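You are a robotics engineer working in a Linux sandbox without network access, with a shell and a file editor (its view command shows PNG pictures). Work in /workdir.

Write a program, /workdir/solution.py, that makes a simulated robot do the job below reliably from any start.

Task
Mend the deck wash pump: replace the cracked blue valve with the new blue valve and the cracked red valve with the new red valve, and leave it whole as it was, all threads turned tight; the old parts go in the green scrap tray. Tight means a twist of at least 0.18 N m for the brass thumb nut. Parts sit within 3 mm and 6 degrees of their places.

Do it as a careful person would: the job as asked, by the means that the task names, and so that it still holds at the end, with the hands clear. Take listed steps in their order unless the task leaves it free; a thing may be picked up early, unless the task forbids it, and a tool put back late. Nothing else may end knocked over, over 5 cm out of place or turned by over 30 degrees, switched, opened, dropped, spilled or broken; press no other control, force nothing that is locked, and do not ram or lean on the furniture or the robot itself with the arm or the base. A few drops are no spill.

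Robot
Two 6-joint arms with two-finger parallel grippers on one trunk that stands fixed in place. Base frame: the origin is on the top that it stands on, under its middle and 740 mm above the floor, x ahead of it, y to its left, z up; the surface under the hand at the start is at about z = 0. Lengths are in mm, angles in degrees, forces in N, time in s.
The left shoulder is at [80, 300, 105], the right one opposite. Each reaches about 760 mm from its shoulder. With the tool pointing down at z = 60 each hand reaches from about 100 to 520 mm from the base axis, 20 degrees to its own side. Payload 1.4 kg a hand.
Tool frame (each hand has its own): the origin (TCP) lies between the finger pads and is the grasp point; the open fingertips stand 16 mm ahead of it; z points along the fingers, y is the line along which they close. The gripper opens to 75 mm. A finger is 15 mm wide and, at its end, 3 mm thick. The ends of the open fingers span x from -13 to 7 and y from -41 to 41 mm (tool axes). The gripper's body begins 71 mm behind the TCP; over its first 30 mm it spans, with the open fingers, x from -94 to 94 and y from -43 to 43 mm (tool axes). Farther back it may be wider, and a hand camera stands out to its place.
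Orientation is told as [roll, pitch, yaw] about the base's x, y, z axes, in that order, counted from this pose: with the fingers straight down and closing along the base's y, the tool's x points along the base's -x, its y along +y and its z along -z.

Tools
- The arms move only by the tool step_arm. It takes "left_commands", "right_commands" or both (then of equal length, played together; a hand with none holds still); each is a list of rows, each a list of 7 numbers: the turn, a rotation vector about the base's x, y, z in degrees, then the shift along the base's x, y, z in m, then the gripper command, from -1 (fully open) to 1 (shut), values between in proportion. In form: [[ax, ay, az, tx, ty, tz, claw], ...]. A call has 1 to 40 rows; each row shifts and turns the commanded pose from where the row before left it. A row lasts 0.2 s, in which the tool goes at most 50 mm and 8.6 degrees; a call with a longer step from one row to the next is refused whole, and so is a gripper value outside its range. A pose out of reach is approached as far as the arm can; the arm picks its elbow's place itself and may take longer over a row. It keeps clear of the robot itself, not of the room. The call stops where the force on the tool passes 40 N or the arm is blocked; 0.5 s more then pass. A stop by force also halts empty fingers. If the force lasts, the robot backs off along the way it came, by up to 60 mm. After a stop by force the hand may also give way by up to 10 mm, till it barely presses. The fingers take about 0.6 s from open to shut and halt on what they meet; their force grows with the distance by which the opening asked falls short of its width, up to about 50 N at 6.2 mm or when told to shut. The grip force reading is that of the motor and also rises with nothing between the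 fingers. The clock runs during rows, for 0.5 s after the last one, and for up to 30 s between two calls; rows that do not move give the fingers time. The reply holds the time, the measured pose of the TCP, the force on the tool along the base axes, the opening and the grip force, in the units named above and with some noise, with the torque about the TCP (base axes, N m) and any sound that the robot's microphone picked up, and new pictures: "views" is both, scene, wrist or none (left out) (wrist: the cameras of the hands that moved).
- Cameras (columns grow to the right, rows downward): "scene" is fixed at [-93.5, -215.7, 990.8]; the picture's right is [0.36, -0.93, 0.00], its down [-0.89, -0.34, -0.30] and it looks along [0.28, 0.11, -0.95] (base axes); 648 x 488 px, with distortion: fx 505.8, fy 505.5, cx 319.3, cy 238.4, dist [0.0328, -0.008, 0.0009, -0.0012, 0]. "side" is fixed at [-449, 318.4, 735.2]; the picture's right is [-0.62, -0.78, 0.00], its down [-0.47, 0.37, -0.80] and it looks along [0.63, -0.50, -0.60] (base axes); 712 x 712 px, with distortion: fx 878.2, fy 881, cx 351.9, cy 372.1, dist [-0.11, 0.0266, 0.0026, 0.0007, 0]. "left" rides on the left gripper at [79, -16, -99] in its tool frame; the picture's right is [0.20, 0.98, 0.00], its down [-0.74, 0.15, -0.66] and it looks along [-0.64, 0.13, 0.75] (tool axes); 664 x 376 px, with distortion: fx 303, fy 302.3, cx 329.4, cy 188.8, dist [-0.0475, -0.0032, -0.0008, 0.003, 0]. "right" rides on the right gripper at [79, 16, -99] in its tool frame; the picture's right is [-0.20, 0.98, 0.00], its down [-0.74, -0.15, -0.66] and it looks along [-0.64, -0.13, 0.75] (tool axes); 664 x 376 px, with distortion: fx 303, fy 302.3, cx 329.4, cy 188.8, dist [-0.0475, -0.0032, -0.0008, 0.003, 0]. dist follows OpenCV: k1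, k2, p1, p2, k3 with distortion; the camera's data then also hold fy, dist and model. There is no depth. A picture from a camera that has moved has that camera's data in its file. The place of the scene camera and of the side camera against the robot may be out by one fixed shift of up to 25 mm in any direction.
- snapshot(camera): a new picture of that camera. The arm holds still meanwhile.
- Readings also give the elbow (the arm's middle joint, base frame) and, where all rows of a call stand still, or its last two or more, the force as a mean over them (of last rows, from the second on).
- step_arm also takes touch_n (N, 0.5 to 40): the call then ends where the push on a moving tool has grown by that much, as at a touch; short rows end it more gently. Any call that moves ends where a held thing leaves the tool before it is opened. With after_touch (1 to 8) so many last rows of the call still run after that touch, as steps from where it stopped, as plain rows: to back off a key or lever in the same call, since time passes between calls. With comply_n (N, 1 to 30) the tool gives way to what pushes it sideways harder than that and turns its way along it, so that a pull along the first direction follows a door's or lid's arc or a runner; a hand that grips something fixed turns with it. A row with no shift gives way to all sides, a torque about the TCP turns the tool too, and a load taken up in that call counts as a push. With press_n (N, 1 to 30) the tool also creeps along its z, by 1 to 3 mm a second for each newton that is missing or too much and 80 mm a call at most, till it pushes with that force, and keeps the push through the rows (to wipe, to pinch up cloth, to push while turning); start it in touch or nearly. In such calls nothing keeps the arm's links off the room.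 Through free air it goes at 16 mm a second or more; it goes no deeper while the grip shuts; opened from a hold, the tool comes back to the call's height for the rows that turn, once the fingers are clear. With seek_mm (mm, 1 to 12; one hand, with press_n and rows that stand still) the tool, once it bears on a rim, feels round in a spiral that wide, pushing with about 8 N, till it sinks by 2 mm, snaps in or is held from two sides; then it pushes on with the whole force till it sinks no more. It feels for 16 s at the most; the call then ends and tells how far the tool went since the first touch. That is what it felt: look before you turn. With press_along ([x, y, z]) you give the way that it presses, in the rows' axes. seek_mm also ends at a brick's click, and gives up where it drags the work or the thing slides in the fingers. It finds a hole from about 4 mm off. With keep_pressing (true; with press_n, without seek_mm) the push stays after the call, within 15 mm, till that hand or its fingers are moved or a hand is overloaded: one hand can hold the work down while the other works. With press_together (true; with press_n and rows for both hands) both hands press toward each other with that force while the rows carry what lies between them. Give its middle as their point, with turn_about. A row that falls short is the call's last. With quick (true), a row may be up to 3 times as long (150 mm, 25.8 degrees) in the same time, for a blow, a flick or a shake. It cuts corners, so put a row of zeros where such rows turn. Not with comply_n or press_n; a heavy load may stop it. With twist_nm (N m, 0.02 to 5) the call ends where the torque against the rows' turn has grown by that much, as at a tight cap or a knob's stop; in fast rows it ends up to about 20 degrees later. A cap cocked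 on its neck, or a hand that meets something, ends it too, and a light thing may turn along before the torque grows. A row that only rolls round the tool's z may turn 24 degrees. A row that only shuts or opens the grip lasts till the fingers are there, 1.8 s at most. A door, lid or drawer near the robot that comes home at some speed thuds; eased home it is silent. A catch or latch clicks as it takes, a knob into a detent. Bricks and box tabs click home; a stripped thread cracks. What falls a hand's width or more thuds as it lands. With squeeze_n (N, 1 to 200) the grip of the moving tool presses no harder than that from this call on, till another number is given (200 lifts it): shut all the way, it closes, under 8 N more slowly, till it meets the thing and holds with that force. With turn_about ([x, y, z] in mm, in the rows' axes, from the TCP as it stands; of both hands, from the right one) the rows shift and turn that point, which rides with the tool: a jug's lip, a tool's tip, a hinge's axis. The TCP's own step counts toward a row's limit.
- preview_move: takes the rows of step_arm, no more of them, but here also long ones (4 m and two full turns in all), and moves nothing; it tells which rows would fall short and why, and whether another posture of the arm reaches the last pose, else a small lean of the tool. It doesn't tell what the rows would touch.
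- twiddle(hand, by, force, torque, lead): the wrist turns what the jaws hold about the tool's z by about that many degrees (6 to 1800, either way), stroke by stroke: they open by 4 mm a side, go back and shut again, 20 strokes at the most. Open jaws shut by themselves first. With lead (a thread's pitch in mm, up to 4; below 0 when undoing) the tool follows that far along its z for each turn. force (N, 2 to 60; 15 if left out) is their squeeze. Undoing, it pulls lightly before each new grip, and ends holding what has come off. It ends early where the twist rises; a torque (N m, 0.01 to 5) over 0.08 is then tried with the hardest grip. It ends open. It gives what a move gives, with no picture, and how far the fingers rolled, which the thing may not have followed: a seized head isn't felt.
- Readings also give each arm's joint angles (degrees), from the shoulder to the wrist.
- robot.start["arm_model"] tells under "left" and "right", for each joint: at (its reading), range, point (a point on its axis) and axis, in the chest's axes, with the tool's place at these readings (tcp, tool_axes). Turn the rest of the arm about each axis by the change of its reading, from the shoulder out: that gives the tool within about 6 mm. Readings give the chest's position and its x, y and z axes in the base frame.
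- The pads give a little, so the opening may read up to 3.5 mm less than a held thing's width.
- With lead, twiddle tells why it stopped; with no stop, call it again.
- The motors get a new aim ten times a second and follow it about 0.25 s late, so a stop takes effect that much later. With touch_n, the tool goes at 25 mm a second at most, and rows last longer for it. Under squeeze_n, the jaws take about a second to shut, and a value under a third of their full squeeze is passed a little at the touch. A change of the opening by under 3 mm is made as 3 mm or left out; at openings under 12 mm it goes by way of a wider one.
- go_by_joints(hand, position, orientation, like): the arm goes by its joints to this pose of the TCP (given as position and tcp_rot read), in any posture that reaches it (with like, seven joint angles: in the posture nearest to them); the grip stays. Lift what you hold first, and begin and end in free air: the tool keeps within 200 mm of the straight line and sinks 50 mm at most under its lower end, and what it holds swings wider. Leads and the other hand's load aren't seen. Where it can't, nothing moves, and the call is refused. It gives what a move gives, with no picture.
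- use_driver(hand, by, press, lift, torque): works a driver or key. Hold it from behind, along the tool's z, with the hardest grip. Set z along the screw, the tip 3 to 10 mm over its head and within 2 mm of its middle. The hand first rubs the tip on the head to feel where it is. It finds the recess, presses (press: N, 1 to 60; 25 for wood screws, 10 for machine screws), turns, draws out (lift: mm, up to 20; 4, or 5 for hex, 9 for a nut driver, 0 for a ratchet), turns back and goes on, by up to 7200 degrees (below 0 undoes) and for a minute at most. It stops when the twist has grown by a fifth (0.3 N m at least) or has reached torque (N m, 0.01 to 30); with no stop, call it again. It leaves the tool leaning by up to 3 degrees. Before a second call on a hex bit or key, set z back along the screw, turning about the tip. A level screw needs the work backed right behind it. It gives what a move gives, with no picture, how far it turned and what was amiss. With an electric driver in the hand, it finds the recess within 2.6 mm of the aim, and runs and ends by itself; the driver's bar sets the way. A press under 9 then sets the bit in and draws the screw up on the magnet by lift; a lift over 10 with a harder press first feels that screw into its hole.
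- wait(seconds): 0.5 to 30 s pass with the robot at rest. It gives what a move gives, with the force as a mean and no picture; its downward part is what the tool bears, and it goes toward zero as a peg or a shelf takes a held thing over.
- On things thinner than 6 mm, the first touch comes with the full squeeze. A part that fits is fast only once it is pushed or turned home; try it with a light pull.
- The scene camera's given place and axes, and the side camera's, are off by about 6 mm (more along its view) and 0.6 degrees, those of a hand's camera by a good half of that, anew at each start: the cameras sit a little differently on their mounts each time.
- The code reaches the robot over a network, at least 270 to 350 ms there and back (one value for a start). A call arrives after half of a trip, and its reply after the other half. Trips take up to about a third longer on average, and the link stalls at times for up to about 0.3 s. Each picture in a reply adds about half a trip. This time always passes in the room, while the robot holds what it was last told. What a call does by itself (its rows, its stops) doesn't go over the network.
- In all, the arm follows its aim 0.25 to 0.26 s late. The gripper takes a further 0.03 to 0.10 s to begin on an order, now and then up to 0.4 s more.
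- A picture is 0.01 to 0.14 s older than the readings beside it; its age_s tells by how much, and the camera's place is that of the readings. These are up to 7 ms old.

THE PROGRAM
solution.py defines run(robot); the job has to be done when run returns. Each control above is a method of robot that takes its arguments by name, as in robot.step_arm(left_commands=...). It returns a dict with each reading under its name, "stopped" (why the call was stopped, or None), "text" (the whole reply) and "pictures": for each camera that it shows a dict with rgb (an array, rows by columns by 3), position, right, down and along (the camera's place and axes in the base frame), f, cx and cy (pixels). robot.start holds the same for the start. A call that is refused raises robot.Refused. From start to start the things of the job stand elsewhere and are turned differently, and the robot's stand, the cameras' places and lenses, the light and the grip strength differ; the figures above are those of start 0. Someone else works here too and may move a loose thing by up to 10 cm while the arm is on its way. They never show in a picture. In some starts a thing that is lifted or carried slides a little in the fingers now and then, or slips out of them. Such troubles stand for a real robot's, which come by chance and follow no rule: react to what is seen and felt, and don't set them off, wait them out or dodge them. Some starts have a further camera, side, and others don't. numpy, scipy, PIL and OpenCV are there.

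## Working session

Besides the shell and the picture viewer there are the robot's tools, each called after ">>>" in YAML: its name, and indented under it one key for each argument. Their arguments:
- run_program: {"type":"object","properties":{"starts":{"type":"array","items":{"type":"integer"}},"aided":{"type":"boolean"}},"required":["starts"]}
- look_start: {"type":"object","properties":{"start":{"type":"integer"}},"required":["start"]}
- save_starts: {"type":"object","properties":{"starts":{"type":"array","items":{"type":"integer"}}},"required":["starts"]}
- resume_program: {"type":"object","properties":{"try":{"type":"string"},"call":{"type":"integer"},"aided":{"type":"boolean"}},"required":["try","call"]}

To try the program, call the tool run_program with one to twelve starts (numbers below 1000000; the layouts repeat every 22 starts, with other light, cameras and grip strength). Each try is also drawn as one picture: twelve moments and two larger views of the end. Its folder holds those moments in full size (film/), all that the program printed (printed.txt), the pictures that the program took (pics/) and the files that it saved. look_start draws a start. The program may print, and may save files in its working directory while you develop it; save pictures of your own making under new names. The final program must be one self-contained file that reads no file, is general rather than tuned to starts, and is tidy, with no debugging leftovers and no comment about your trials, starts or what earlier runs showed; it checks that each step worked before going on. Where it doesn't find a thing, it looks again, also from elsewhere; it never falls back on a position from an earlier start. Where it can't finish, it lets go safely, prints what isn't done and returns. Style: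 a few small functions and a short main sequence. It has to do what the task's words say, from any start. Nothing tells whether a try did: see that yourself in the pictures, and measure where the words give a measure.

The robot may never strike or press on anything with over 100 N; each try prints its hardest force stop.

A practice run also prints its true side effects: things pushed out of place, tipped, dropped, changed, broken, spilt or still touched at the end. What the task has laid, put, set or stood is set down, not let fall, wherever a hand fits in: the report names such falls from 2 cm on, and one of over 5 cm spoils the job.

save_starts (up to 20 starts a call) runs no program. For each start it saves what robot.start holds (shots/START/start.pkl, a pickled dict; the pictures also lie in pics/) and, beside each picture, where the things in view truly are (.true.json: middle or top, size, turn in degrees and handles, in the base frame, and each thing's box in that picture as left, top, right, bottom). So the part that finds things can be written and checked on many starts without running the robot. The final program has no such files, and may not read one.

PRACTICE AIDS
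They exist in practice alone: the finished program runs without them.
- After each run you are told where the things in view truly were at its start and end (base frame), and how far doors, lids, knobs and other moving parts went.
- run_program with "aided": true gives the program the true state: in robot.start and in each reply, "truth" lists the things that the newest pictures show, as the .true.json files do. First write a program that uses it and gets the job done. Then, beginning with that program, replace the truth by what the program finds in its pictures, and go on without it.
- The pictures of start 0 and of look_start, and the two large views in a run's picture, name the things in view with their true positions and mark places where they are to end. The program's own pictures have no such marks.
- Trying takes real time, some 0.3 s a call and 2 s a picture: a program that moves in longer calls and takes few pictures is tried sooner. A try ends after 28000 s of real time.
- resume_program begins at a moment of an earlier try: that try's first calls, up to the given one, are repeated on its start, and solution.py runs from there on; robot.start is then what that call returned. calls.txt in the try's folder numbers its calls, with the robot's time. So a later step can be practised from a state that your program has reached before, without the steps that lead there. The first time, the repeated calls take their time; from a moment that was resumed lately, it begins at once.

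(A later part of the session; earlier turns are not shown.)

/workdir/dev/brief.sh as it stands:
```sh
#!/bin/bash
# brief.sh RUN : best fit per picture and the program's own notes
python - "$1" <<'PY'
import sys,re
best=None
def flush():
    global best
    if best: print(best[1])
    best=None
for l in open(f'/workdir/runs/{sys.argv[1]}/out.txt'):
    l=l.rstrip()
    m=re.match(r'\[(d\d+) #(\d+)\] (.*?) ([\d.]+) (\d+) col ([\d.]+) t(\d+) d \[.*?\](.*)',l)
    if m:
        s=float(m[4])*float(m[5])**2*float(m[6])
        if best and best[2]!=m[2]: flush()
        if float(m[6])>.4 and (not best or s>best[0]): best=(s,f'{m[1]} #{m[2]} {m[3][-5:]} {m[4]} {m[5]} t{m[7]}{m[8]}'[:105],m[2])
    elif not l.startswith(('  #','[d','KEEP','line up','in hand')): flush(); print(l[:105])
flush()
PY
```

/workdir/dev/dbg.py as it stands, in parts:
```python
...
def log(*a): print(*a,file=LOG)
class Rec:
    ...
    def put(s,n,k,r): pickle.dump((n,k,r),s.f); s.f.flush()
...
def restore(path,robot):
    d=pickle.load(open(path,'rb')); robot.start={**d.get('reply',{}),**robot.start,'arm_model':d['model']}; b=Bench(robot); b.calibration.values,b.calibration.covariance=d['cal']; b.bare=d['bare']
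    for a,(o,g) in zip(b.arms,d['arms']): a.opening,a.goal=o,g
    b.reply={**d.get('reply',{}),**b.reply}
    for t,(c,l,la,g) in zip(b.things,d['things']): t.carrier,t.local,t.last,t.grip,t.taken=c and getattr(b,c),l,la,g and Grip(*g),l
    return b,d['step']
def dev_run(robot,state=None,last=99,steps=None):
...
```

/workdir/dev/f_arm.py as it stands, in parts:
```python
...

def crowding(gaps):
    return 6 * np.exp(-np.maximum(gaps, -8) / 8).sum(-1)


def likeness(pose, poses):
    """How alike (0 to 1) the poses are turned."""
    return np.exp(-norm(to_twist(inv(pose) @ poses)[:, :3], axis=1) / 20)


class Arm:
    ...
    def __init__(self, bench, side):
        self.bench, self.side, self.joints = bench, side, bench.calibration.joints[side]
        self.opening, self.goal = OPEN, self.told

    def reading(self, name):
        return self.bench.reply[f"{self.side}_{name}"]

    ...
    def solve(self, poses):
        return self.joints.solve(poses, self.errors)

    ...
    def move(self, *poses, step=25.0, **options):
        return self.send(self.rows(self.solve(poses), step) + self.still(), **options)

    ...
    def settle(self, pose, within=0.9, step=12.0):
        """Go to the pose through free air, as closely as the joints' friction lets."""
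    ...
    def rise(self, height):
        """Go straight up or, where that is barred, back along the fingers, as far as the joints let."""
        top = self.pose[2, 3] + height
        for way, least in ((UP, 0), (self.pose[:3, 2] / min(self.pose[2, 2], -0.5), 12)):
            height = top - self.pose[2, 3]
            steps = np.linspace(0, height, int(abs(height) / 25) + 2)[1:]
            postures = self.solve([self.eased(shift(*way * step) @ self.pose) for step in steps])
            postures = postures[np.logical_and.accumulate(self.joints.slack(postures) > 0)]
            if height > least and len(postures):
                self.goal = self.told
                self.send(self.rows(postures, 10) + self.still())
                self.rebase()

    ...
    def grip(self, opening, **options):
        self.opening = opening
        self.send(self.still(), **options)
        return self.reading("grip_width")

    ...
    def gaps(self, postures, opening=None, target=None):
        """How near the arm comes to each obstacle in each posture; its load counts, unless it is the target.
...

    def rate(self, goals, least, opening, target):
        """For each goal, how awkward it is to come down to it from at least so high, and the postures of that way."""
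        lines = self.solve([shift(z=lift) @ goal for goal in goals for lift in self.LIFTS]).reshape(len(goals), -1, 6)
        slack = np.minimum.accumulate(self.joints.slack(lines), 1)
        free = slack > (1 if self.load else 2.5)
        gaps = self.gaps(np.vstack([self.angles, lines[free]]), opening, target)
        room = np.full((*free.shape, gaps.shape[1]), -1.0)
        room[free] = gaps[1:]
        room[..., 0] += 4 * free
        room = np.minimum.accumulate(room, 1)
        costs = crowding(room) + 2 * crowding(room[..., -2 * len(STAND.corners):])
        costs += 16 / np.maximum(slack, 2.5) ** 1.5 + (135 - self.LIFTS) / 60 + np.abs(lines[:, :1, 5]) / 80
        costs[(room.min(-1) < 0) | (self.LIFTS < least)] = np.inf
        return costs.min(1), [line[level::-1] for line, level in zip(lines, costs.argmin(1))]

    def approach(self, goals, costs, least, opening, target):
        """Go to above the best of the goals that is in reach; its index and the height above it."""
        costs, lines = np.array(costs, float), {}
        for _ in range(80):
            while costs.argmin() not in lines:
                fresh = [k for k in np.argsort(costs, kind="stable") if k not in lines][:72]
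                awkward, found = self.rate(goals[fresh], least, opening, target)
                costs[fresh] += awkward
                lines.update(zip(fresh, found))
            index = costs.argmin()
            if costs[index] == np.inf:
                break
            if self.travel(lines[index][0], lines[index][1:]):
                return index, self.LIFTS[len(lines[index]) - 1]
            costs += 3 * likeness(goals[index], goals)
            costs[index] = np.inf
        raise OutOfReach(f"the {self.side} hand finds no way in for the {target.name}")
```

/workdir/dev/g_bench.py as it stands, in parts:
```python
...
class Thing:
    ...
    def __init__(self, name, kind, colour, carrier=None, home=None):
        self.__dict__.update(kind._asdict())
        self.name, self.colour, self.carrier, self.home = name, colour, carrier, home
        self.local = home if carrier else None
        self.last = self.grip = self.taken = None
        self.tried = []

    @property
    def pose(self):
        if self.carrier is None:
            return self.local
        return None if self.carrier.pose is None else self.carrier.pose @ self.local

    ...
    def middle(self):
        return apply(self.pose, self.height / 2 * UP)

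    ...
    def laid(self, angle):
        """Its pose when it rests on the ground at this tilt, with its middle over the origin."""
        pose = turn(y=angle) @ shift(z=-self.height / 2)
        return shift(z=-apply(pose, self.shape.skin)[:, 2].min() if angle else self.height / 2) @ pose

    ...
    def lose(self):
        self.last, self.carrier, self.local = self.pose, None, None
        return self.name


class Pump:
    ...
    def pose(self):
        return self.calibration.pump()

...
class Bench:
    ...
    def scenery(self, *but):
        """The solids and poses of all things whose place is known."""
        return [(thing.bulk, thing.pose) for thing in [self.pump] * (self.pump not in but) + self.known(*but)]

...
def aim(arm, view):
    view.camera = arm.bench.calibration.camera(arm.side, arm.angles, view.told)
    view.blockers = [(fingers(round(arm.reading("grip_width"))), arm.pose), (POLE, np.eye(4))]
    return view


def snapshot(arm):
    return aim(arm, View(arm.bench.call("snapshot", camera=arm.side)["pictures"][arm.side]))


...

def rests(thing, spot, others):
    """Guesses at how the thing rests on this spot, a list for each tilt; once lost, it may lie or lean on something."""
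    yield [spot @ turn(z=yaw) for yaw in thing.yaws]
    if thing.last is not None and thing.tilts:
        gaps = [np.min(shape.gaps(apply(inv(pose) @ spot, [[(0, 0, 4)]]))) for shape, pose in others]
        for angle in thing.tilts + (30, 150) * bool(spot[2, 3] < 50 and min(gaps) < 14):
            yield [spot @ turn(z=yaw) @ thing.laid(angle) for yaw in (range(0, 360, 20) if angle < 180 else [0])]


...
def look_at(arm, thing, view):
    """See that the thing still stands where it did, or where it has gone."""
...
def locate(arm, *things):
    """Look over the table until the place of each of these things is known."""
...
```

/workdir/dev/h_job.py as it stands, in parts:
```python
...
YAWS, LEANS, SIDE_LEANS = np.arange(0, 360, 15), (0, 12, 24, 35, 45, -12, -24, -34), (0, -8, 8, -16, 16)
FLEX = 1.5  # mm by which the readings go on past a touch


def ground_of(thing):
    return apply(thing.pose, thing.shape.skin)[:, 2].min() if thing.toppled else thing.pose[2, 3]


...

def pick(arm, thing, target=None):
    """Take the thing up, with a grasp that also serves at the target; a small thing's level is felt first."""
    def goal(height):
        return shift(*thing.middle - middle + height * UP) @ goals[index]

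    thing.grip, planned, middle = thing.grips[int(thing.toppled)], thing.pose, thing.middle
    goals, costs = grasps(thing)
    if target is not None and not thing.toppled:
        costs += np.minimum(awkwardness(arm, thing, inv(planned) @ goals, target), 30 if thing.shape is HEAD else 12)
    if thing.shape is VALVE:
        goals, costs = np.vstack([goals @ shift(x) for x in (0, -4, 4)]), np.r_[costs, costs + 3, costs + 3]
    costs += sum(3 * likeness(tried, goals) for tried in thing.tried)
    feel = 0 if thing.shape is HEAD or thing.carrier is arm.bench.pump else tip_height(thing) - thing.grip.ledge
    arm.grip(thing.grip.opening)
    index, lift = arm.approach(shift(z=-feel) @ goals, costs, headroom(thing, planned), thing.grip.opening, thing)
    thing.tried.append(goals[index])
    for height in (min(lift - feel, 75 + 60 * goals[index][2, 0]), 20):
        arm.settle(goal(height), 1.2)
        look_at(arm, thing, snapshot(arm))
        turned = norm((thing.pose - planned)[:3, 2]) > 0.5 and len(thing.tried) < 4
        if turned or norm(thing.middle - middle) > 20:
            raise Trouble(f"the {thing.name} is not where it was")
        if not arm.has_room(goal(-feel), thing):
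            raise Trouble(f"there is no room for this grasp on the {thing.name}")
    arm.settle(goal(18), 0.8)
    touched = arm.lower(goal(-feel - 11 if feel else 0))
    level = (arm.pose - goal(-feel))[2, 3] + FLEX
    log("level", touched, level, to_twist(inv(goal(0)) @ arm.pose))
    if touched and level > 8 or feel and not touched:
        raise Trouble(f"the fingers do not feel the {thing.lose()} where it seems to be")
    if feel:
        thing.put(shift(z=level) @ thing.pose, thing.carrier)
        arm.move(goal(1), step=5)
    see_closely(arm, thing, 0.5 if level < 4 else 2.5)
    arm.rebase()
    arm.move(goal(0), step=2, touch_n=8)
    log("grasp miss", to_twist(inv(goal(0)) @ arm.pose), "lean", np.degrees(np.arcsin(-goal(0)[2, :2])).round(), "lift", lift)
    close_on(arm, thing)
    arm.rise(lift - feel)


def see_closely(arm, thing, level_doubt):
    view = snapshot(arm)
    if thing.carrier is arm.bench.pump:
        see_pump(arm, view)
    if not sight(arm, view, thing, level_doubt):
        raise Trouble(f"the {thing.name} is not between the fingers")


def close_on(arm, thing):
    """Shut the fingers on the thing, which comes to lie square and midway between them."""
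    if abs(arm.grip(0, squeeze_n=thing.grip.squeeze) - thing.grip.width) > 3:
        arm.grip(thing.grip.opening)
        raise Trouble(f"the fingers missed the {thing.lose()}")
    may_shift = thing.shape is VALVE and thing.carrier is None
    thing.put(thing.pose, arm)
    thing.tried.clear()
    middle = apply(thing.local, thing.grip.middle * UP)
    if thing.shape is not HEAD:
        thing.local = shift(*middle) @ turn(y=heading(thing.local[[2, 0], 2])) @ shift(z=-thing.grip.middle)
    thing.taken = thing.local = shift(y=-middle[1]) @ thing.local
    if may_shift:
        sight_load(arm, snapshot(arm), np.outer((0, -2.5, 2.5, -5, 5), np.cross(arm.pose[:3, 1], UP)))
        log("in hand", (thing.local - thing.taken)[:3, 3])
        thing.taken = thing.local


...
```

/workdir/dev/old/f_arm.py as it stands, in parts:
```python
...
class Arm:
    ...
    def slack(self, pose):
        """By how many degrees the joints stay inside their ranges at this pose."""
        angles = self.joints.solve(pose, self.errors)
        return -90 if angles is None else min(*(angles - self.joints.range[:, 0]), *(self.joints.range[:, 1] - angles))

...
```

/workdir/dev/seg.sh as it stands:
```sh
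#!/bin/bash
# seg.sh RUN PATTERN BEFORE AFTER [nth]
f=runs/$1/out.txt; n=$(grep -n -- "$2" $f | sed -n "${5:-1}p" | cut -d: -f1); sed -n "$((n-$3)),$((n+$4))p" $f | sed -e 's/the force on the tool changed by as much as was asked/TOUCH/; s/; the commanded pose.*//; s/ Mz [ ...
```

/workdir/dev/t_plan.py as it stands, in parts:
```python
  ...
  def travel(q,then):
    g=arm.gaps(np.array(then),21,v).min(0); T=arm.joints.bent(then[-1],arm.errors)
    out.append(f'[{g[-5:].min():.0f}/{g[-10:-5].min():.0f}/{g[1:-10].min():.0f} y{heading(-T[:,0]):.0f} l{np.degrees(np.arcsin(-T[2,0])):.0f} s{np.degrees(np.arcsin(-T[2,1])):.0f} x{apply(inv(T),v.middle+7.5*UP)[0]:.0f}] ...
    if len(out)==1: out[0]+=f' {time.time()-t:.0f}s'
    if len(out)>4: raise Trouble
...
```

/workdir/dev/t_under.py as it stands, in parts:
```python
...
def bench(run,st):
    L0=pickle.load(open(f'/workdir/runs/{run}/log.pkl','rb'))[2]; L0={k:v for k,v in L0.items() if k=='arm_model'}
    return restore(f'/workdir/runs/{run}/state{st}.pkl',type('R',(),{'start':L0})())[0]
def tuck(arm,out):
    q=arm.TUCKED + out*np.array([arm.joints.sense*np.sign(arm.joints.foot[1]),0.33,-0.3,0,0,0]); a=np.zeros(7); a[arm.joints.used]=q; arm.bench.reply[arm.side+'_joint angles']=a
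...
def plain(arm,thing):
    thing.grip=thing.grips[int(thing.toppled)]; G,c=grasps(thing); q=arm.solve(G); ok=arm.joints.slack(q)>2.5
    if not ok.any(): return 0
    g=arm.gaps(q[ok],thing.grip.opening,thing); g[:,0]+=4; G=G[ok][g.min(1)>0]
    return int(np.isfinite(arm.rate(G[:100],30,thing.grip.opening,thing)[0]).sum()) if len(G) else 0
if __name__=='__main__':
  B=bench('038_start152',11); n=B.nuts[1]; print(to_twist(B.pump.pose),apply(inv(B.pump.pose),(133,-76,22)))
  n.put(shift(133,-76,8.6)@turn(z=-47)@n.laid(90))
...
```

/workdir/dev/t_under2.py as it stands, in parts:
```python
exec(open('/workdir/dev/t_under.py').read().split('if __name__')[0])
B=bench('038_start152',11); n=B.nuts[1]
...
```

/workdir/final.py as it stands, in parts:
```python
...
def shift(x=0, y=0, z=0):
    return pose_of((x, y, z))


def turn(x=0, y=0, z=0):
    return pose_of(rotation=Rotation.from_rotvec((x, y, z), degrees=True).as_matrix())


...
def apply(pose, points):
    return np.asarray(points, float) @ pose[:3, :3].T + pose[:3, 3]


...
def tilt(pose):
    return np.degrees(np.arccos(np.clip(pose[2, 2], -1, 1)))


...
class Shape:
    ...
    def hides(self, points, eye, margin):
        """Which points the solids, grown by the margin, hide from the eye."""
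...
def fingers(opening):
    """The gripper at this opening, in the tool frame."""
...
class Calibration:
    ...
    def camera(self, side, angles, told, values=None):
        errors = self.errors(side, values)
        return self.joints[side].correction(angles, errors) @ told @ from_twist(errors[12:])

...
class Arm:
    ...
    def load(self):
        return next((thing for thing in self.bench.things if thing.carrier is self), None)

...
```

View /workdir/view/m.png

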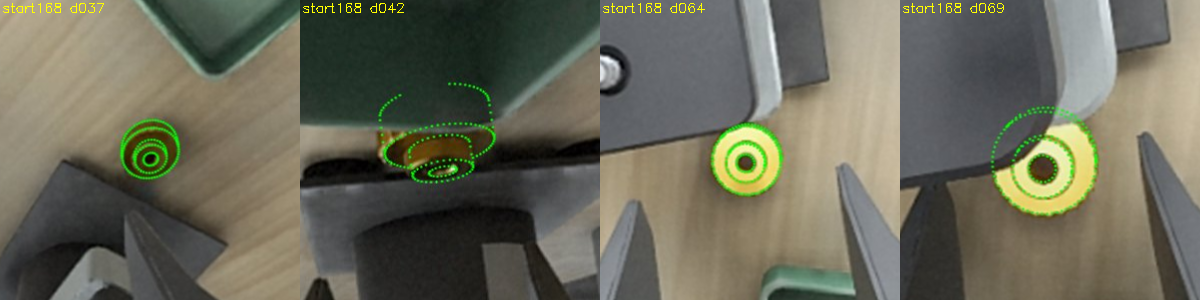

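```bash
cd /workdir; python - <<'E'
import sys; sys.path.insert(0,'dev'); from sub import sub
sub('dev/f_arm.py',
('''    def rate(self, goals, least, opening, target):
        """For each goal, how awkward it is to come down to it from at least so high, and the postures of that way."""
        lines = self.solve([shift(z=lift) @ goal for goal in goals for lift in self.LIFTS]).reshape(len(goals), -1, 6)
''','''    def rate(self, goals, least, opening, target, slanting=False):
        """For each goal, how awkward it is to come down to it from at least so high, and the postures of that way.

        The way is upright or, if slanting, along the fingers."""
        lines = [shift(*lift * (backward(goal) if slanting else UP)) @ goal for goal in goals for lift in self.LIFTS]
        lines = self.solve(lines).reshape(len(goals), -1, 6)
'''),
('''    def approach(self, goals, costs, least, opening, target):''','''    def approach(self, goals, costs, least, opening, target, slanting=False):'''),
('''self.rate(goals[fresh], least, opening, target)''','''self.rate(goals[fresh], least, opening, target, slanting)'''),
('''(self.pose[:3, 2] / min(self.pose[2, 2], -0.5), 12)''','''(backward(self.pose), 12)'''),
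('''def crowding(gaps):''','''def backward(tool):
    """The step back along the fingers that raises the tool by a millimetre."""
    return tool[:3, 2] / min(tool[2, 2], -0.5)


def crowding(gaps):'''))
sub('dev/g_bench.py',
('''        self.tried = []
''','''        self.tried, self.attempts = [], 0
'''),
('''def rests(thing, spot, others):''','''def hidden(arm, thing, tools):
    """For each tool pose, what share of a small loose thing its surroundings hide from the hand's camera."""
    if thing.shape is HEAD or thing.carrier is arm.bench.pump:
        return np.zeros(len(tools))
    eyes, others = (tools @ arm.eye)[:, :3], arm.bench.scenery(thing) + [(POLE, np.eye(4))]
    points = thing.middle + [(0, 0, 6), (9, 0, 2), (-9, 0, 2), (0, 9, 2), (0, -9, 2)]
    return np.mean([np.any([shape.hides(apply(inv(pose), eyes), apply(inv(pose), point), 0) for shape, pose in others], 0)
                    for point in points], 0)


def rests(thing, spot, others):'''),
('''    view.blockers = [(fingers(round(arm.reading("grip_width"))), arm.pose), (POLE, np.eye(4))]
''','''    view.blockers = [(fingers(round(arm.reading("grip_width"))), arm.pose), (POLE, np.eye(4))]
    arm.eye = inv(arm.pose) @ view.camera[:, 3]
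'''))
sub('dev/f_arm.py',('''        self.opening, self.goal = OPEN, self.told
''','''        self.opening, self.goal, self.eye = OPEN, self.told, None
'''))
sub('dev/dbg.py',('''    for a,(o,g) in zip(b.arms,d['arms']): a.opening,a.goal=o,g
''','''    for a,(o,g) in zip(b.arms,d['arms']): a.opening,a.goal,a.eye=o,g,np.array([79,16 if a.side=='right' else -16,-99,1.])
'''))
sub('dev/h_job.py',
('''    costs += sum(3 * likeness(tried, goals) for tried in thing.tried)
''','''    costs += sum(4 * likeness(tried, goals) for tried in thing.tried)
    costs += sum(12 * hidden(arm, thing, shift(z=height) @ goals) for height in (0, 20, 60))
'''),
('''        look_at(arm, thing, snapshot(arm))
        turned =''','''        if hidden(arm, thing, arm.pose[None])[0] < 0.3:
            look_at(arm, thing, snapshot(arm))
        turned ='''),
('''    see_closely(arm, thing, 0.5 if level < 4 else 2.5)
''','''    if hidden(arm, thing, arm.pose[None])[0] < 0.3:
        see_closely(arm, thing, 0.5 if level < 4 else 2.5)
'''),
('''    thing.grip, planned, middle = thing.grips[int(thing.toppled)], thing.pose, thing.middle
''','''    thing.attempts += 1
    if thing.attempts > 2 and is_cramped(arm.bench, thing):
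        rake(arm, thing)
    thing.grip, planned, middle = thing.grips[int(thing.toppled)], thing.pose, thing.middle
'''),
('''    thing.tried.clear()
''','''    thing.tried, thing.attempts = [], 0
'''),
('''def pick(arm, thing, target=None):''','''def gaps_round(bench, thing, points):
    """For each solid but the thing's own, how near each row of points comes to it."""
    return np.vstack([shape.gaps(apply(inv(pose), points)) for shape, pose in bench.scenery(thing) + [(STAND, np.eye(4))]])


def elbow_room(bench, thing, places):
    """How far each of these places is from all that stands beside it or overhangs it."""
    return gaps_round(bench, thing, places[:, None] + np.outer((0, 70), UP)).min(0)


def is_cramped(bench, thing):
    return thing.shape is not HEAD and thing.middle[2] < 40 and elbow_room(bench, thing, thing.middle[None])[0] < 40


def rakes(arm, thing):
    """Rows of a tool pose behind a small thing or on top of it, a clear way to drag it from there, and a cost."""
    def clear(poses, target):
        postures = arm.solve(poses)
        return (arm.gaps(postures, 1, target).min(1) > -1) & (arm.joints.slack(postures) > 2)

    ground, top = ground_of(thing), apply(thing.pose, thing.shape.skin)[:, 2].max()
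    hands = np.array([shift(*thing.middle[:2], ground + 6) @ turn(z=yaw) @ TOOL_DOWN @ turn(y=lean) @ turn(x=side)
                      for yaw in YAWS for lean in (0, -18, 18, -35, 35) for side in (0, -15, 15, -30, 30)]) @ shift(z=-FINGER_END)
    hands = hands[np.argsort(arm.rate(hands, 0, 1, thing, True)[0])[:30]]
    ways = np.array([turn(z=yaw)[:3, 0] for yaw in range(0, 360, 20)])
    paths = thing.middle + ways[:, None] * np.linspace(0, RAKE_LENGTH, 6)[:, None]
    free = np.all(gaps_round(arm.bench, thing, paths) > np.minimum(gaps_round(arm.bench, thing, paths[:, :1]), 13) - 3, 0)
    rows = [(shift(*height * UP - back * way) @ hand, way, cost - min(room, 60) / 2 - 4 * abs(way @ hand[:3, 1]))
            for way, room in zip(ways[free], elbow_room(arm.bench, thing, paths[free, -1])) for hand in hands
            for back, height, cost in ((21, 0, 0), (28, 0, 1), (4, top - ground - 3, 12))]
    rows = list(itertools.compress(rows, clear([start for start, _, _ in rows], None))) if rows else rows
    for share in (0.5, 1):
        ends = [shift(*share * RAKE_LENGTH * way) @ start for start, way, _ in rows]
        rows = list(itertools.compress(rows, clear(ends, thing))) if rows else rows
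    return rows


def rake(arm, thing):
    """Drag a small thing out of a cramped place with the shut fingers, and find it again."""
    rows = rakes(arm, thing)
    if not rows:
        thing.attempts -= 1
        return
    starts, ways, costs = map(np.array, zip(*rows))
    arm.grip(0)
    index, lift = arm.approach(starts, costs, 30, 1, thing, slanting=True)
    start, behind = starts[index], apply(starts[index], FINGER_END * UP)[2] < ground_of(thing) + 7
    log("rake", thing.middle, ways[index], "behind", behind, "lean", np.degrees(np.arcsin(-start[2, :2])).round(), "lift", lift)
    arm.settle(shift(*28 * backward(start)) @ start, 1.5)
    arm.move(*[shift(*height * backward(start)) @ start for height in (18, 9, 0)], shift(z=-12) @ start, step=2.5, touch_n=6)
    log("rake level", (arm.pose - start)[:3, 3])
    start = shift(z=4 if behind else -2) @ arm.pose
    thing.lose()
    thing.tried, thing.attempts = [], 1
    arm.move(*[shift(*way * ways[index]) @ start for way in np.linspace(0, RAKE_LENGTH, 5)], step=4, touch_n=15)
    arm.move(shift(*25 * backward(start)) @ arm.pose, step=8)
    arm.rise(25)
    locate(arm, thing)


def pick(arm, thing, target=None):'''),
('''FLEX = 1.5  # mm by which the readings go on past a touch
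''','''FLEX = 1.5  # mm by which the readings go on past a touch
RAKE_LENGTH = 55
'''))
E
cat > dev/t_rake.py <<'E'
exec(open('/workdir/dev/t_under.py').read().split('if __name__')[0])
C=[('038_start152',11,lambda B:B.nuts[1],(133,-76,8.6),-47,90),
('040_start168',17,lambda B:B.new[0],(85,-179,0),-171,90),
('040_start169',5,lambda B:B.nuts[1],None,0,0),
('040_start170',21,lambda B:B.new[1],(51,-29,0),22,110),
('040_start171',17,lambda B:B.new[0],(66,-68,0),169,110),
('040_start171',12,lambda B:B.nuts[0],(189,-17,8.6),0,180),
('040_start171',8,lambda B:B.nuts[1],(156,53,0),0,180),
('040_start170',11,lambda B:B.nuts[0],(186,61,8.6),0,180),
('040_start170',5,lambda B:B.nuts[1],(221,-73,0),0,0)]
for run,st,get,p,yaw,til in [C[int(k)] for k in sys.argv[1:]] or C:
    B=bench(run,st); n=get(B)
    if p: n.put(shift(*p)@turn(z=yaw)@n.laid(til))
    elif n.pose is None: n.put(n.last)
    print(run,n.name,n.middle.round(),'tilt',round(tilt(n.pose)),'room',elbow_room(B,n,n.middle[None]).round())
    for arm in B.arms:
        tuck(arm.other,75); tuck(arm,0); t=time.time(); R=rakes(arm,n); s=f'   {arm.side} plain {plain(arm,n)} rakes {len(R)}'
        if R:
            S,W,c=map(np.array,zip(*R)); o=np.argsort(c)[:150]; c=c[o]+arm.rate(S[o],30,1,n,True)[0]; k=o[c.argmin()]
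            s+=f' ok {np.isfinite(c).sum()} best {c.min():.0f} way {W[k][:2]} tip {(apply(S[k],16*UP)-n.middle).round()} lean {np.degrees(np.arcsin(-S[k][2,:2])).round()}'
        print(s,f'{time.time()-t:.0f}s')
E
python dev/t_rake.py
```

```text
038_start152 thumb nut [133. -76.  22.] tilt 90 room [-8.]
   right plain 0 rakes 3 ok 2 best 21 way [-0.94 -0.34] tip [26. 10. -7.] lean [-35.  12.] 8s
   left plain 0 rakes 0 7s
040_start168 new blue valve [  85. -179.   12.] tilt 90 room [11.]
   right plain 0 rakes 76 ok 63 best 5 way [-0.5   0.87] tip [ 2. -3. 15.] lean [ 18. -14.] 7s
   left plain 0 rakes 14 ok 9 best 17 way [-0.77  0.64] tip [ 3. -3. 15.] lean [-18.  28.] 5s
040_start169 thumb nut [ 268. -198.   13.] tilt 90 room [11.]
   right plain 0 rakes 135 ok 117 best -7 way [-0.94  0.34] tip [ 26. -10.  -7.] lean [18. -0.] 8s
   left plain 0 rakes 101 ok 84 best -5 way [-0.94  0.34] tip [ 4. -1. 16.] lean [ 18. -14.] 5s
040_start170 new red valve [ 51. -29.  11.] tilt 110 room [11.]
   right plain 0 rakes 160 ok 125 best 0 way [0.5  0.87] tip [-14. -24.  -5.] lean [35. 24.] 9s
   left plain 0 rakes 96 ok 66 best 6 way [0.5  0.87] tip [-14. -24.  -5.] lean [-0. 15.] 8s
040_start171 new blue valve [ 66. -68.  11.] tilt 110 room [12.]
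   right plain 3 rakes 177 ok 141 best -2 way [-0.94 -0.34] tip [ 4.  1. 18.] lean [-18.  28.] 8s
   left plain 0 rakes 19 ok 9 best 9 way [0.17 0.98] tip [ -5. -28.  -5.] lean [-0. -0.] 5s
040_start171 thumb nut [189. -17.  16.] tilt 180 room [4.]
   right plain 6 rakes 298 ok 129 best -2 way [ 0.94 -0.34] tip [-4.  1. 11.] lean [ -0. -30.] 9s
   left plain 8 rakes 362 ok 129 best -7 way [ 0.77 -0.64] tip [-16.  13.  -2.] lean [-35.  12.] 10s
040_start171 thumb nut [156.  53.   8.] tilt 180 room [15.]
   right plain 18 rakes 105 ok 33 best -9 way [0.77 0.64] tip [-3. -3. 11.] lean [-18.  14.] 8s
   left plain 36 rakes 498 ok 118 best -20 way [-0.17  0.98] tip [  4. -21.  -2.] lean [-18.  28.] 11s
040_start170 thumb nut [186.  61.  16.] tilt 180 room [-6.]
   right plain 0 rakes 49 ok 11 best -0 way [-0.5   0.87] tip [ 14. -24.  -2.] lean [-18.  -0.] 8s
   left plain 34 rakes 639 ok 126 best -12 way [-0.5   0.87] tip [ 10. -18.  -2.] lean [-18.  28.] 11s
040_start170 thumb nut [221. -73.   8.] tilt 0 room [8.]
   right plain 61 rakes 491 ok 125 best -13 way [-0.5  -0.87] tip [10. 18. -2.] lean [-35.  -0.] 10s
   left plain 5 rakes 65 ok 43 best -6 way [-0.5  -0.87] tip [10. 18. -2.] lean [-35.  -0.] 7s
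```

```bash
cd /workdir; cat >> dev/dbg.py <<'E'
def retrieve(robot,run,S,which,dropped=None):
    def steps(b):
        out=[]
        for side,t in which(b):
            if t.pose is not None: t.lose()
            if dropped is not None: t.last=shift(*dropped)
            out.append((park,getattr(b,side),t))
        if dropped is not None:
            for a in b.arms: a.goal=a.told; a.opening=42
        return [None]*S+out
    dev_run(robot,state=f'/workdir/runs/{run}/state{S}.pkl',steps=steps)
E
cat > dev/mkstub.sh <<'E'
printf "%s\ndef run(robot): %s\n" "for f in('a_geo','b_model','c_view','d_find','e_cal','f_arm','g_bench','h_job','dbg'): exec(compile(open(f'/workdir/dev/{f}.py').read().replace('range(17, -1, -1)','range(${N:-9}, -1, -1)'),f,'exec'))" "$1" > /workdir/solution.py
E
grep -E '^KEEP (5|8|12|17|21) ' runs/040_start*/out.txt | cut -c1-60; bash dev/mkstub.sh "retrieve(robot,'040_start169',5,lambda b:[('right',b.nuts[1])])"
```

```text
runs/040_start168/out.txt:KEEP 5 at call 246 t 540.5 real 88
runs/040_start168/out.txt:KEEP 8 at call 246 t 540.5 real 88
runs/040_start168/out.txt:KEEP 12 at call 433 t 988.3 real 1
runs/040_start168/out.txt:KEEP 17 at call 677 t 1475.5 real 
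runs/040_start168/out.txt:KEEP 21 at call 729 t 1606.5 real 
runs/040_start169/out.txt:KEEP 5 at call 212 t 443.6 real 71
runs/040_start169/out.txt:KEEP 8 at call 212 t 443.6 real 71
runs/040_start169/out.txt:KEEP 12 at call 498 t 1038.2 real 
runs/040_start169/out.txt:KEEP 17 at call 691 t 1434.7 real 
runs/040_start169/out.txt:KEEP 21 at call 1007 t 2108.3 real
runs/040_start170/out.txt:KEEP 5 at call 409 t 919.9 real 13
runs/040_start170/out.txt:KEEP 8 at call 409 t 919.9 real 13
runs/040_start170/out.txt:KEEP 12 at call 590 t 1397.1 real 
runs/040_start170/out.txt:KEEP 17 at call 806 t 1840.7 real 
runs/040_start170/out.txt:KEEP 21 at call 1211 t 2530.0 real
runs/040_start171/out.txt:KEEP 5 at call 266 t 602.7 real 92
runs/040_start171/out.txt:KEEP 8 at call 467 t 1124.7 real 1
runs/040_start171/out.txt:KEEP 12 at call 652 t 1641.5 real 
runs/040_start171/out.txt:KEEP 17 at call 819 t 2045.9 real 
runs/040_start171/out.txt:KEEP 21 at call 1015 t 2500.5 real
```

>>> resume_program:
  try: "040_start169"
  call: 212
  aided: true

```text
start 169: the program ran to its end; ended at 861 s after 162 calls; force stops 0; side effects: none; picture: runs/041_start169/film.png
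truly, at the start (base frame, mm): deck wash pump middle [153.0, -18.0, 65.0], turned -88.0 degrees; new blue valve middle [117.0, -250.0, 13.0], turned -93.0 degrees; new red valve middle [27.0, -167.0, 13.0], turned -63.0 degrees; black pump head middle [155.0, -18.0, 120.0], turned -88.0 degrees; brass thumb nut middle [154.0, 40.0, 130.0], turned -88.0 degrees; brass thumb nut middle [157.0, -76.0, 130.0], turned -88.0 degrees; green scrap tray top [221.0, -180.0, 4.0], turned 124.0 degrees; green scrap tray middle [221.0, -180.0, 13.0], turned -56.0 degrees; brown plug middle [342.0, -523.0, 7.0], turned 0.0 degrees; purple plug middle [256.0, -523.0, 7.0], turned 0.0 degrees; orange plug middle [299.0, -547.0, 7.0], turned 0.0 degrees; pump leaflet middle [494.0, -12.0, 133.0], turned -107.0 degrees; grey plug middle [213.0, -547.0, 7.0], turned 0.0 degrees
truly, at the end (base frame, mm): deck wash pump middle [152.0, -19.0, 65.0], turned -89.0 degrees; new blue valve middle [117.0, -250.0, 13.0], turned -93.0 degrees; new red valve middle [27.0, -167.0, 13.0], turned -63.0 degrees; black pump head middle [155.0, -18.0, 121.0], turned -89.0 degrees; brass thumb nut middle [154.0, 40.0, 130.0], turned -89.0 degrees; brass thumb nut middle [301.0, -298.0, 12.0], turned -36.0 degrees; green scrap tray top [299.0, -337.0, 4.0], turned 90.0 degrees; green scrap tray middle [299.0, -337.0, 13.0], turned -90.0 degrees; purple plug middle [256.0, -523.0, 7.0], turned 0.0 degrees; grey plug middle [213.0, -547.0, 7.0], turned 0.0 degrees; brown plug middle [342.0, -523.0, 7.0], turned 0.0 degrees; orange plug middle [299.0, -547.0, 7.0], turned 0.0 degrees; pump leaflet middle [494.0, -12.0, 133.0], turned -107.0 degrees
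done
```

```bash
cd /workdir; r=$(ls runs | tail -1); bash dev/brief.sh $r | cut -c1-130 | head -40; grep -A9 '^rake \[' runs/$r/out.txt | cut -c1-170 | head -24; bash dev/mkstub.sh "retrieve(robot,'038_start152',11,lambda b:[('right',b.nuts[1])],(179,-74,170))"
```

```text
STEP 5 park thumb nut
d019 #8 b nut 0.50 18 t90 true [264.0, -196.0, 17.0] y79 t90 err [ 2.6 -2.4 -4.1]
TROUBLE the right hand finds no way in for the thumb nut
TROUBLE the left hand finds no way in for the thumb nut
rake [ 266.58 -198.45   12.86] [-0.77  0.64  0.  ] behind True lean [ 18. -14.] lift 135
rake level [-3.13 -4.36  8.45]
d026 #36 b nut 0.60 25 t0 true [244.0, -171.0, 12.0] y-6 t0 err [ 2.8 -2.9 -4.3]
TROUBLE the thumb nut is not where it was
d034 #48 b nut 0.67 22 t0 true [244.0, -171.0, 12.0] y-6 t0 err [ 2.7 -2.9 -4. ]
TROUBLE the thumb nut is not where it was
d042 #60 b nut 0.63 25 t0 true [244.0, -171.0, 12.0] y-6 t0 err [ 2.1 -4.1 -5.4]
rake [ 246.13 -175.12    6.6 ] [-0.94  0.34  0.  ] behind True lean [18. 28.] lift 135
rake level [5.85 1.21 2.87]
d048 #75 b nut 0.63 26 t0 true [210.0, -148.0, 12.0] y-7 t0 err [ 0.7 -2.2 -5.5]
d053 #81 b nut 0.63 32 t0 true [210.0, -148.0, 12.0] y-7 t0 err [ 1.3 -0.  -5.3]
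d066 #85 b nut 0.54 32 t0 true [209.0, -148.0, 11.0] y-7 t0 err [-0.7 -0.1 -1.9]
level True 23.411713075527846 [ -0.34  -0.45  -0.39  -1.89  -0.39 -19.41]
TROUBLE the fingers do not feel the thumb nut where it seems to be
d080 #95 b nut 0.74 25 t0 true [208.0, -147.0, 12.0] y-7 t0 err [ 1.6  1.9 -4.5]
d093 #100 b nut 0.57 26 t0 true [208.0, -147.0, 12.0] y-7 t0 err [ 1.5 -0.4 -5.1]
d106 #105 b nut 0.50 29 t0 true [208.0, -147.0, 11.0] y-7 t0 err [-0.9 -1.2 -1.4]
level True 22.99494025038687 [ -0.72  -0.26  -0.08  -1.77   1.06 -18.99]
TROUBLE the fingers do not feel the thumb nut where it seems to be
d121 #115 b nut 0.79 24 t45 true [207.0, -147.0, 12.0] y-7 t0 err [-0.3  6.1 -2.1]
rake [ 209.3  -145.15    7.44] [ 0.5  -0.87  0.  ] behind True lean [ -0. -15.] lift 135
rake level [ 3.27 -3.4  18.59]
d141 #129 b nut 0.77 24 t45 true [207.0, -147.0, 12.0] y-7 t0 err [-1.   6.1 -2.2]
d147 #136 b nut 0.56 25 t0 true [207.0, -147.0, 12.0] y-7 t0 err [ 1.3  0.2 -4.9]
d160 #141 b nut 0.50 28 t0 true [207.0, -147.0, 12.0] y-7 t0 err [-0.7 -0.9 -2.1]
level True 2.9435813801308264 [-0.18  0.18 -0.15  1.47 -0.37  1.06]
d172 #147 b nut 0.54 33 t0 true [207.0, -149.0, 12.0] y-7 t0 err [-2.6 -0.4  0.6]
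grasp miss [-0.08 -0.13 -0.16 -1.88 -0.05 -1.01] lean [-0. -0.] lift 135
d173 #151 b nut 0.40 27 t0 true [205.0, -151.0, 143.0] y-5 t1 err [-0.4 -0.2  0.5]
d176 #155 b nut 0.42 29 t0 true [301.0, -298.0, 39.0] y-36 t1 err [-1.5 -1.3 -0.6]
set down thumb nut [-1.03 -0.22  3.4 ] tilt 0.0
d180 #159 b nut 0.47 32 t0 true [301.0, -298.0, 12.0] y-36 t0 err [-1.6 -2.6 -1.6]
rake [ 266.58 -198.45   12.86] [-0.77  0.64  0.  ] behind True lean [ 18. -14.] lift 135
  #27 step r 11 {'touch_n': 10} t512.6 p[278.8, -227.6, 52.9] F[-0.9, -0.3, 1.1] Mz 0.02 w0.0 
  #28 step r 19 {'touch_n': 6} t515.7 p[282.7, -221.9, 33.3] F[-0.7, -0.6, -0.3] Mz -0.01 w0.0 stopped in row 12 (right hand): TOUCH
rake level [-3.13 -4.36  8.45]
  #29 step r 18 {'touch_n': 15} t520.1 p[242.0, -186.0, 37.7] F[1.9, -0.9, 0.8] Mz 0.03 w0.0 
  #30 step r 5  t522.0 p[238.4, -196.3, 62.1] F[0.0, 1.1, -0.5] Mz -0.02 w0.0 
  #31 step r 4  t523.6 p[238.1, -195.9, 87.2] F[0.6, -0.4, -0.5] Mz -0.01 w0.0 
  #32 step r 1  t525.0 p[237.9, -196.1, 87.8] F[0.7, 0.7, -0.1] Mz 0.02 w74.4 
  #35 step r 10  t529.6 p[201.4, -177.8, 198.6] F[-0.8, -1.1, -1.7] Mz 0.0 w74.4 
[d024 #36] bare
--
rake [ 246.13 -175.12    6.6 ] [-0.94  0.34  0.  ] behind True lean [18. 28.] lift 135
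  #64 step r 12 {'touch_n': 10} t612.9 p[243.3, -190.2, 53.1] F[0.6, -1.0, 1.1] Mz 0.0 w0.0 
  #65 step r 2 {'touch_n': 10} t614.1 p[242.6, -190.3, 52.2] F[0.1, -0.9, -1.1] Mz 0.02 w0.0 
  #66 step r 21 {'touch_n': 6} t618.5 p[262.8, -177.2, 27.9] F[1.3, -0.4, -0.8] Mz -0.01 w0.0 stopped in row 18 (right hand): TOUCH
rake level [5.85 1.21 2.87]
  #67 step r 18 {'touch_n': 15} t622.9 p[212.2, -153.7, 33.6] F[1.7, -0.3, 1.8] Mz -0.02 w0.0 
  #68 step r 5  t624.7 p[195.2, -166.3, 55.9] F[-0.1, -1.2, -0.7] Mz 0.01 w0.0 
  #69 step r 5  t626.5 p[196.3, -166.2, 81.9] F[-0.3, 0.1, -0.5] Mz 0.02 w0.0 
  #70 step r 1  t627.9 p[196.1, -166.4, 82.7] F[-0.6, 1.1, 0.2] Mz -0.04 w74.9 
  #73 step r 40  t638.5 p[205.7, -152.5, 203.2] F[-0.8, -1.2, -1.5] Mz 0.03 w74.9 
--
rake [ 209.3  -145.15    7.44] [ 0.5  -0.87  0.  ] behind True lean [ -0. -15.] lift 135
  #119 step r 11 {'touch_n': 10} t756.5 p[199.7, -123.3, 53.0] F[-0.9, 0.5, 0.7] Mz 0.01 w0.0 
```

```bash
cd /workdir; python - <<'E'
import sys; sys.path.insert(0,'dev'); import lib
L=lib.load('041_start169'); last=None
for i,(n,k,r) in enumerate(L):
    t=[x['centre'] for x in r.get('truth') or [] if x['name']=='green scrap tray' and 'centre' in x]
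    if t and t[0]!=last: last=t[0]; print(i,n,t[0])
L=lib.load('040_start169')[:213]; last=None
for i,(n,k,r) in enumerate(L):
    t=[x['centre'] for x in r.get('truth') or [] if x['name']=='green scrap tray' and 'centre' in x]
    if t and t[0]!=last: last=t[0]; print('before',i,n,t[0])
E
grep -E '^  #(11[6-9]|12[0-9]|15[1-9]) ' runs/041_start169/out.txt | cut -c1-140; grep -E '^KEEP' runs/041_start169/out.txt
```

```text
0 start [234.0, -193.0, 13.0]
28 step_arm [236.0, -192.0, 13.0]
66 step_arm [241.0, -189.0, 13.0]
67 step_arm [222.0, -179.0, 13.0]
84 step_arm [222.0, -179.0, 12.0]
86 preview_move [221.0, -179.0, 12.0]
88 step_arm [221.0, -179.0, 13.0]
103 step_arm [220.0, -179.0, 12.0]
106 preview_move [220.0, -178.0, 12.0]
108 step_arm [220.0, -178.0, 13.0]
121 step_arm [219.0, -178.0, 13.0]
139 step_arm [220.0, -178.0, 13.0]
143 step_arm [220.0, -179.0, 13.0]
145 step_arm [220.0, -180.0, 13.0]
149 step_arm [225.0, -186.0, 13.0]
150 step_arm [223.0, -186.0, 142.0]
153 step_arm [298.0, -339.0, 143.0]
154 step_arm [299.0, -337.0, 38.0]
156 step_arm [299.0, -337.0, 13.0]
before 0 start [221.0, -180.0, 13.0]
before 113 step_arm [223.0, -177.0, 13.0]
before 169 step_arm [234.0, -193.0, 13.0]
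  #116 step r 1  t745.8 p[232.0, -164.6, 205.7] F[0.4, -0.5, -0.4] Mz 0.0 w0.0 
  #118 step r 17  t751.1 p[211.2, -148.6, 159.4] F[0.7, 0.3, -0.3] Mz -0.01 w0.0 
  #119 step r 11 {'touch_n': 10} t756.5 p[199.7, -123.3, 53.0] F[-0.9, 0.5, 0.7] Mz 0.01 w0.0 
  #120 step r 2 {'touch_n': 10} t757.7 p[199.3, -123.1, 52.5] F[0.2, -0.4, 0.6] Mz 0.01 w0.0 
  #121 step r 19 {'touch_n': 6} t760.0 p[198.3, -119.4, 42.7] F[0.1, -1.0, 3.3] Mz 0.01 w0.0 stopped in row 7 (right hand): TOUCH
  #122 step r 18 {'touch_n': 15} t764.4 p[227.0, -168.2, 44.3] F[-1.2, -0.5, -0.6] Mz -0.03 w0.0 
  #123 step r 5  t766.2 p[228.0, -173.4, 67.5] F[-0.6, 0.2, 0.1] Mz 0.03 w0.0 
  #124 step r 5  t768.0 p[229.1, -173.8, 92.5] F[0.5, 0.0, -0.4] Mz -0.02 w0.0 
  #125 step r 1  t769.5 p[228.0, -174.0, 92.9] F[-0.5, 0.1, 0.0] Mz -0.01 w74.9 
  #128 step r 19  t775.6 p[231.3, -163.9, 206.2] F[0.3, -0.6, -0.8] Mz -0.03 w74.9 
  #153 step r 15  t840.3 p[300.0, -297.5, 156.5] F[-2.2, 0.3, -2.0] Mz -0.02 w29.1 
  #154 step r 10 {'touch_n': 10} t845.5 p[301.5, -294.9, 51.8] F[0.0, 0.4, -0.9] Mz 0.02 w29.1 
  #156 step r 17 {'touch_n': 6} t850.0 p[301.5, -295.9, 24.5] F[-0.8, 1.2, 2.3] Mz 0.02 w29.4 stopped in row 14 (right hand): TOUCH
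  #157 step r 1  t851.2 p[302.5, -295.2, 24.5] F[-1.9, -0.4, -0.4] Mz -0.01 w42.4 
  #158 step r 4  t852.9 p[301.6, -295.4, 46.8] F[0.5, 0.0, -1.7] Mz 0.02 w42.4 
KEEP 5 at call 0 t 443.6 real 581 cpu 1
KEEP 6 at call 160 t 858.9 real 1160 cpu 106
```

View /workdir/runs/041_start169/film.png

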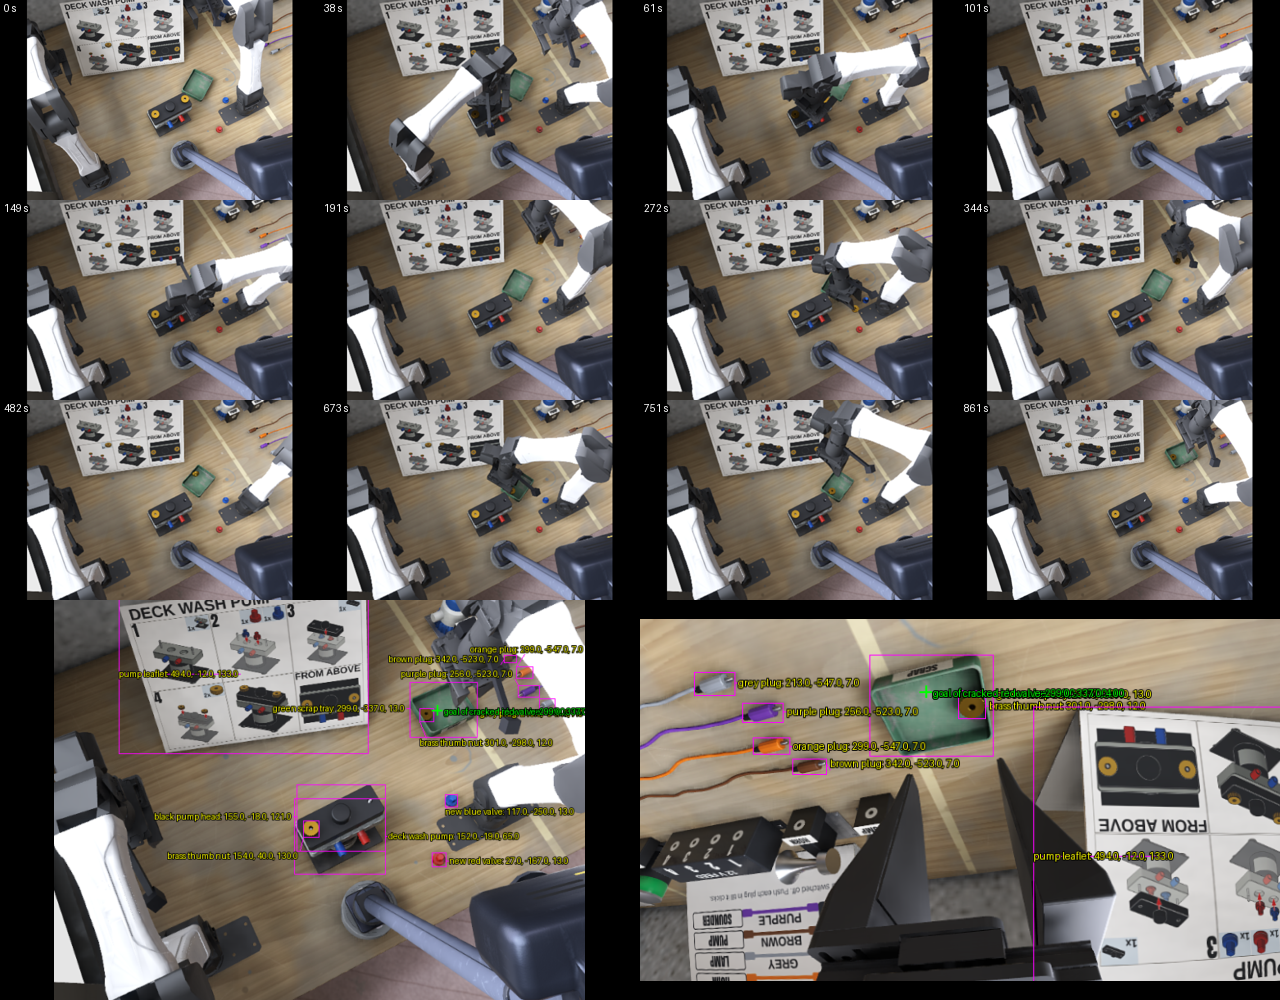

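```bash
cd /workdir; W=140 bash dev/seg.sh 041_start169 'is not where it was' 9 0 | cut -c1-140; for r in runs/03[368]_* runs/040_*; do grep -A1 '^grasp miss' $r/out.txt | grep -o "squeeze_n': [0-9]*.* w[0-9.]*" | sed -E "s/squeeze_n': ([0-9]+).* w([0-9.]+)/\1 \2/"; done | awk '{printf "%s %.0f\n",$1,$2*2}' | sort | uniq -c | awk '{printf "%s:%.1f x%s  ",$2,$3/2,$1}'
```

```text
[d026 #36] thumb nut 0.60 25 col 0.84 t0 d [-1.41  0.66 -0.06] true [244.0, -171.0, 12.0] y-6 t0 err [ 2.8 -2.9 -4.3]
[d027 #36] thumb nut 0.46 18 col 0.77 t45 d [14.13  0.5  -0.35] true [244.0, -171.0, 12.0] y-6 t0 err [ 7.5 -2.9 -1.6]
[d028 #36] thumb nut 0.23 11 col 0.76 t90 d [-2.6   1.01  0.02] true [244.0, -171.0, 12.0] y-6 t0 err [ 1.6 -2.9  1.6]
[d029 #36] thumb nut 0.30 18 col 0.86 t180 d [0.75 0.14 1.43] true [244.0, -171.0, 12.0] y-6 t0 err [ 4.9 -3.4 -2.8]
  #37 step r 1  t534.2 p[201.1, -178.6, 198.5] F[0.2, 0.8, -0.2] w42.4 
  #39 step r 25  t541.3 p[242.0, -165.6, 151.0] F[0.3, 0.5, -0.5] w42.4 
  #40 step r 6 {'touch_n': 10} t544.6 p[241.8, -162.8, 93.6] F[0.8, -0.5, -0.1] w42.4 
[d030 #41] thumb nut 0.00 0 col 0.00 t0 d [0. 0. 0.] true [154.0, 40.0, 130.0] y-89 t0 err [   3.8 -114.     5.3]
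[d031 #41] thumb nut 0.67 38 col 0.35 t0 d [-2.22  3.99  1.2 ] true [244.0, -171.0, 12.0] y-6 t0 err [ 0.6  1.1 -3.1]
TROUBLE the thumb nut is not where it was
25:0.0 x3  25:15.5 x1  25:23.0 x12  25:23.5 x2  25:24.0 x1  25:25.5 x4  25:26.0 x9  25:26.5 x40  25:27.0 x58  25:27.5 x8  30:12.5 x76  30:13.0 x84  30:13.5 x3  45:32.5 x58  45:33.0 x18  
```

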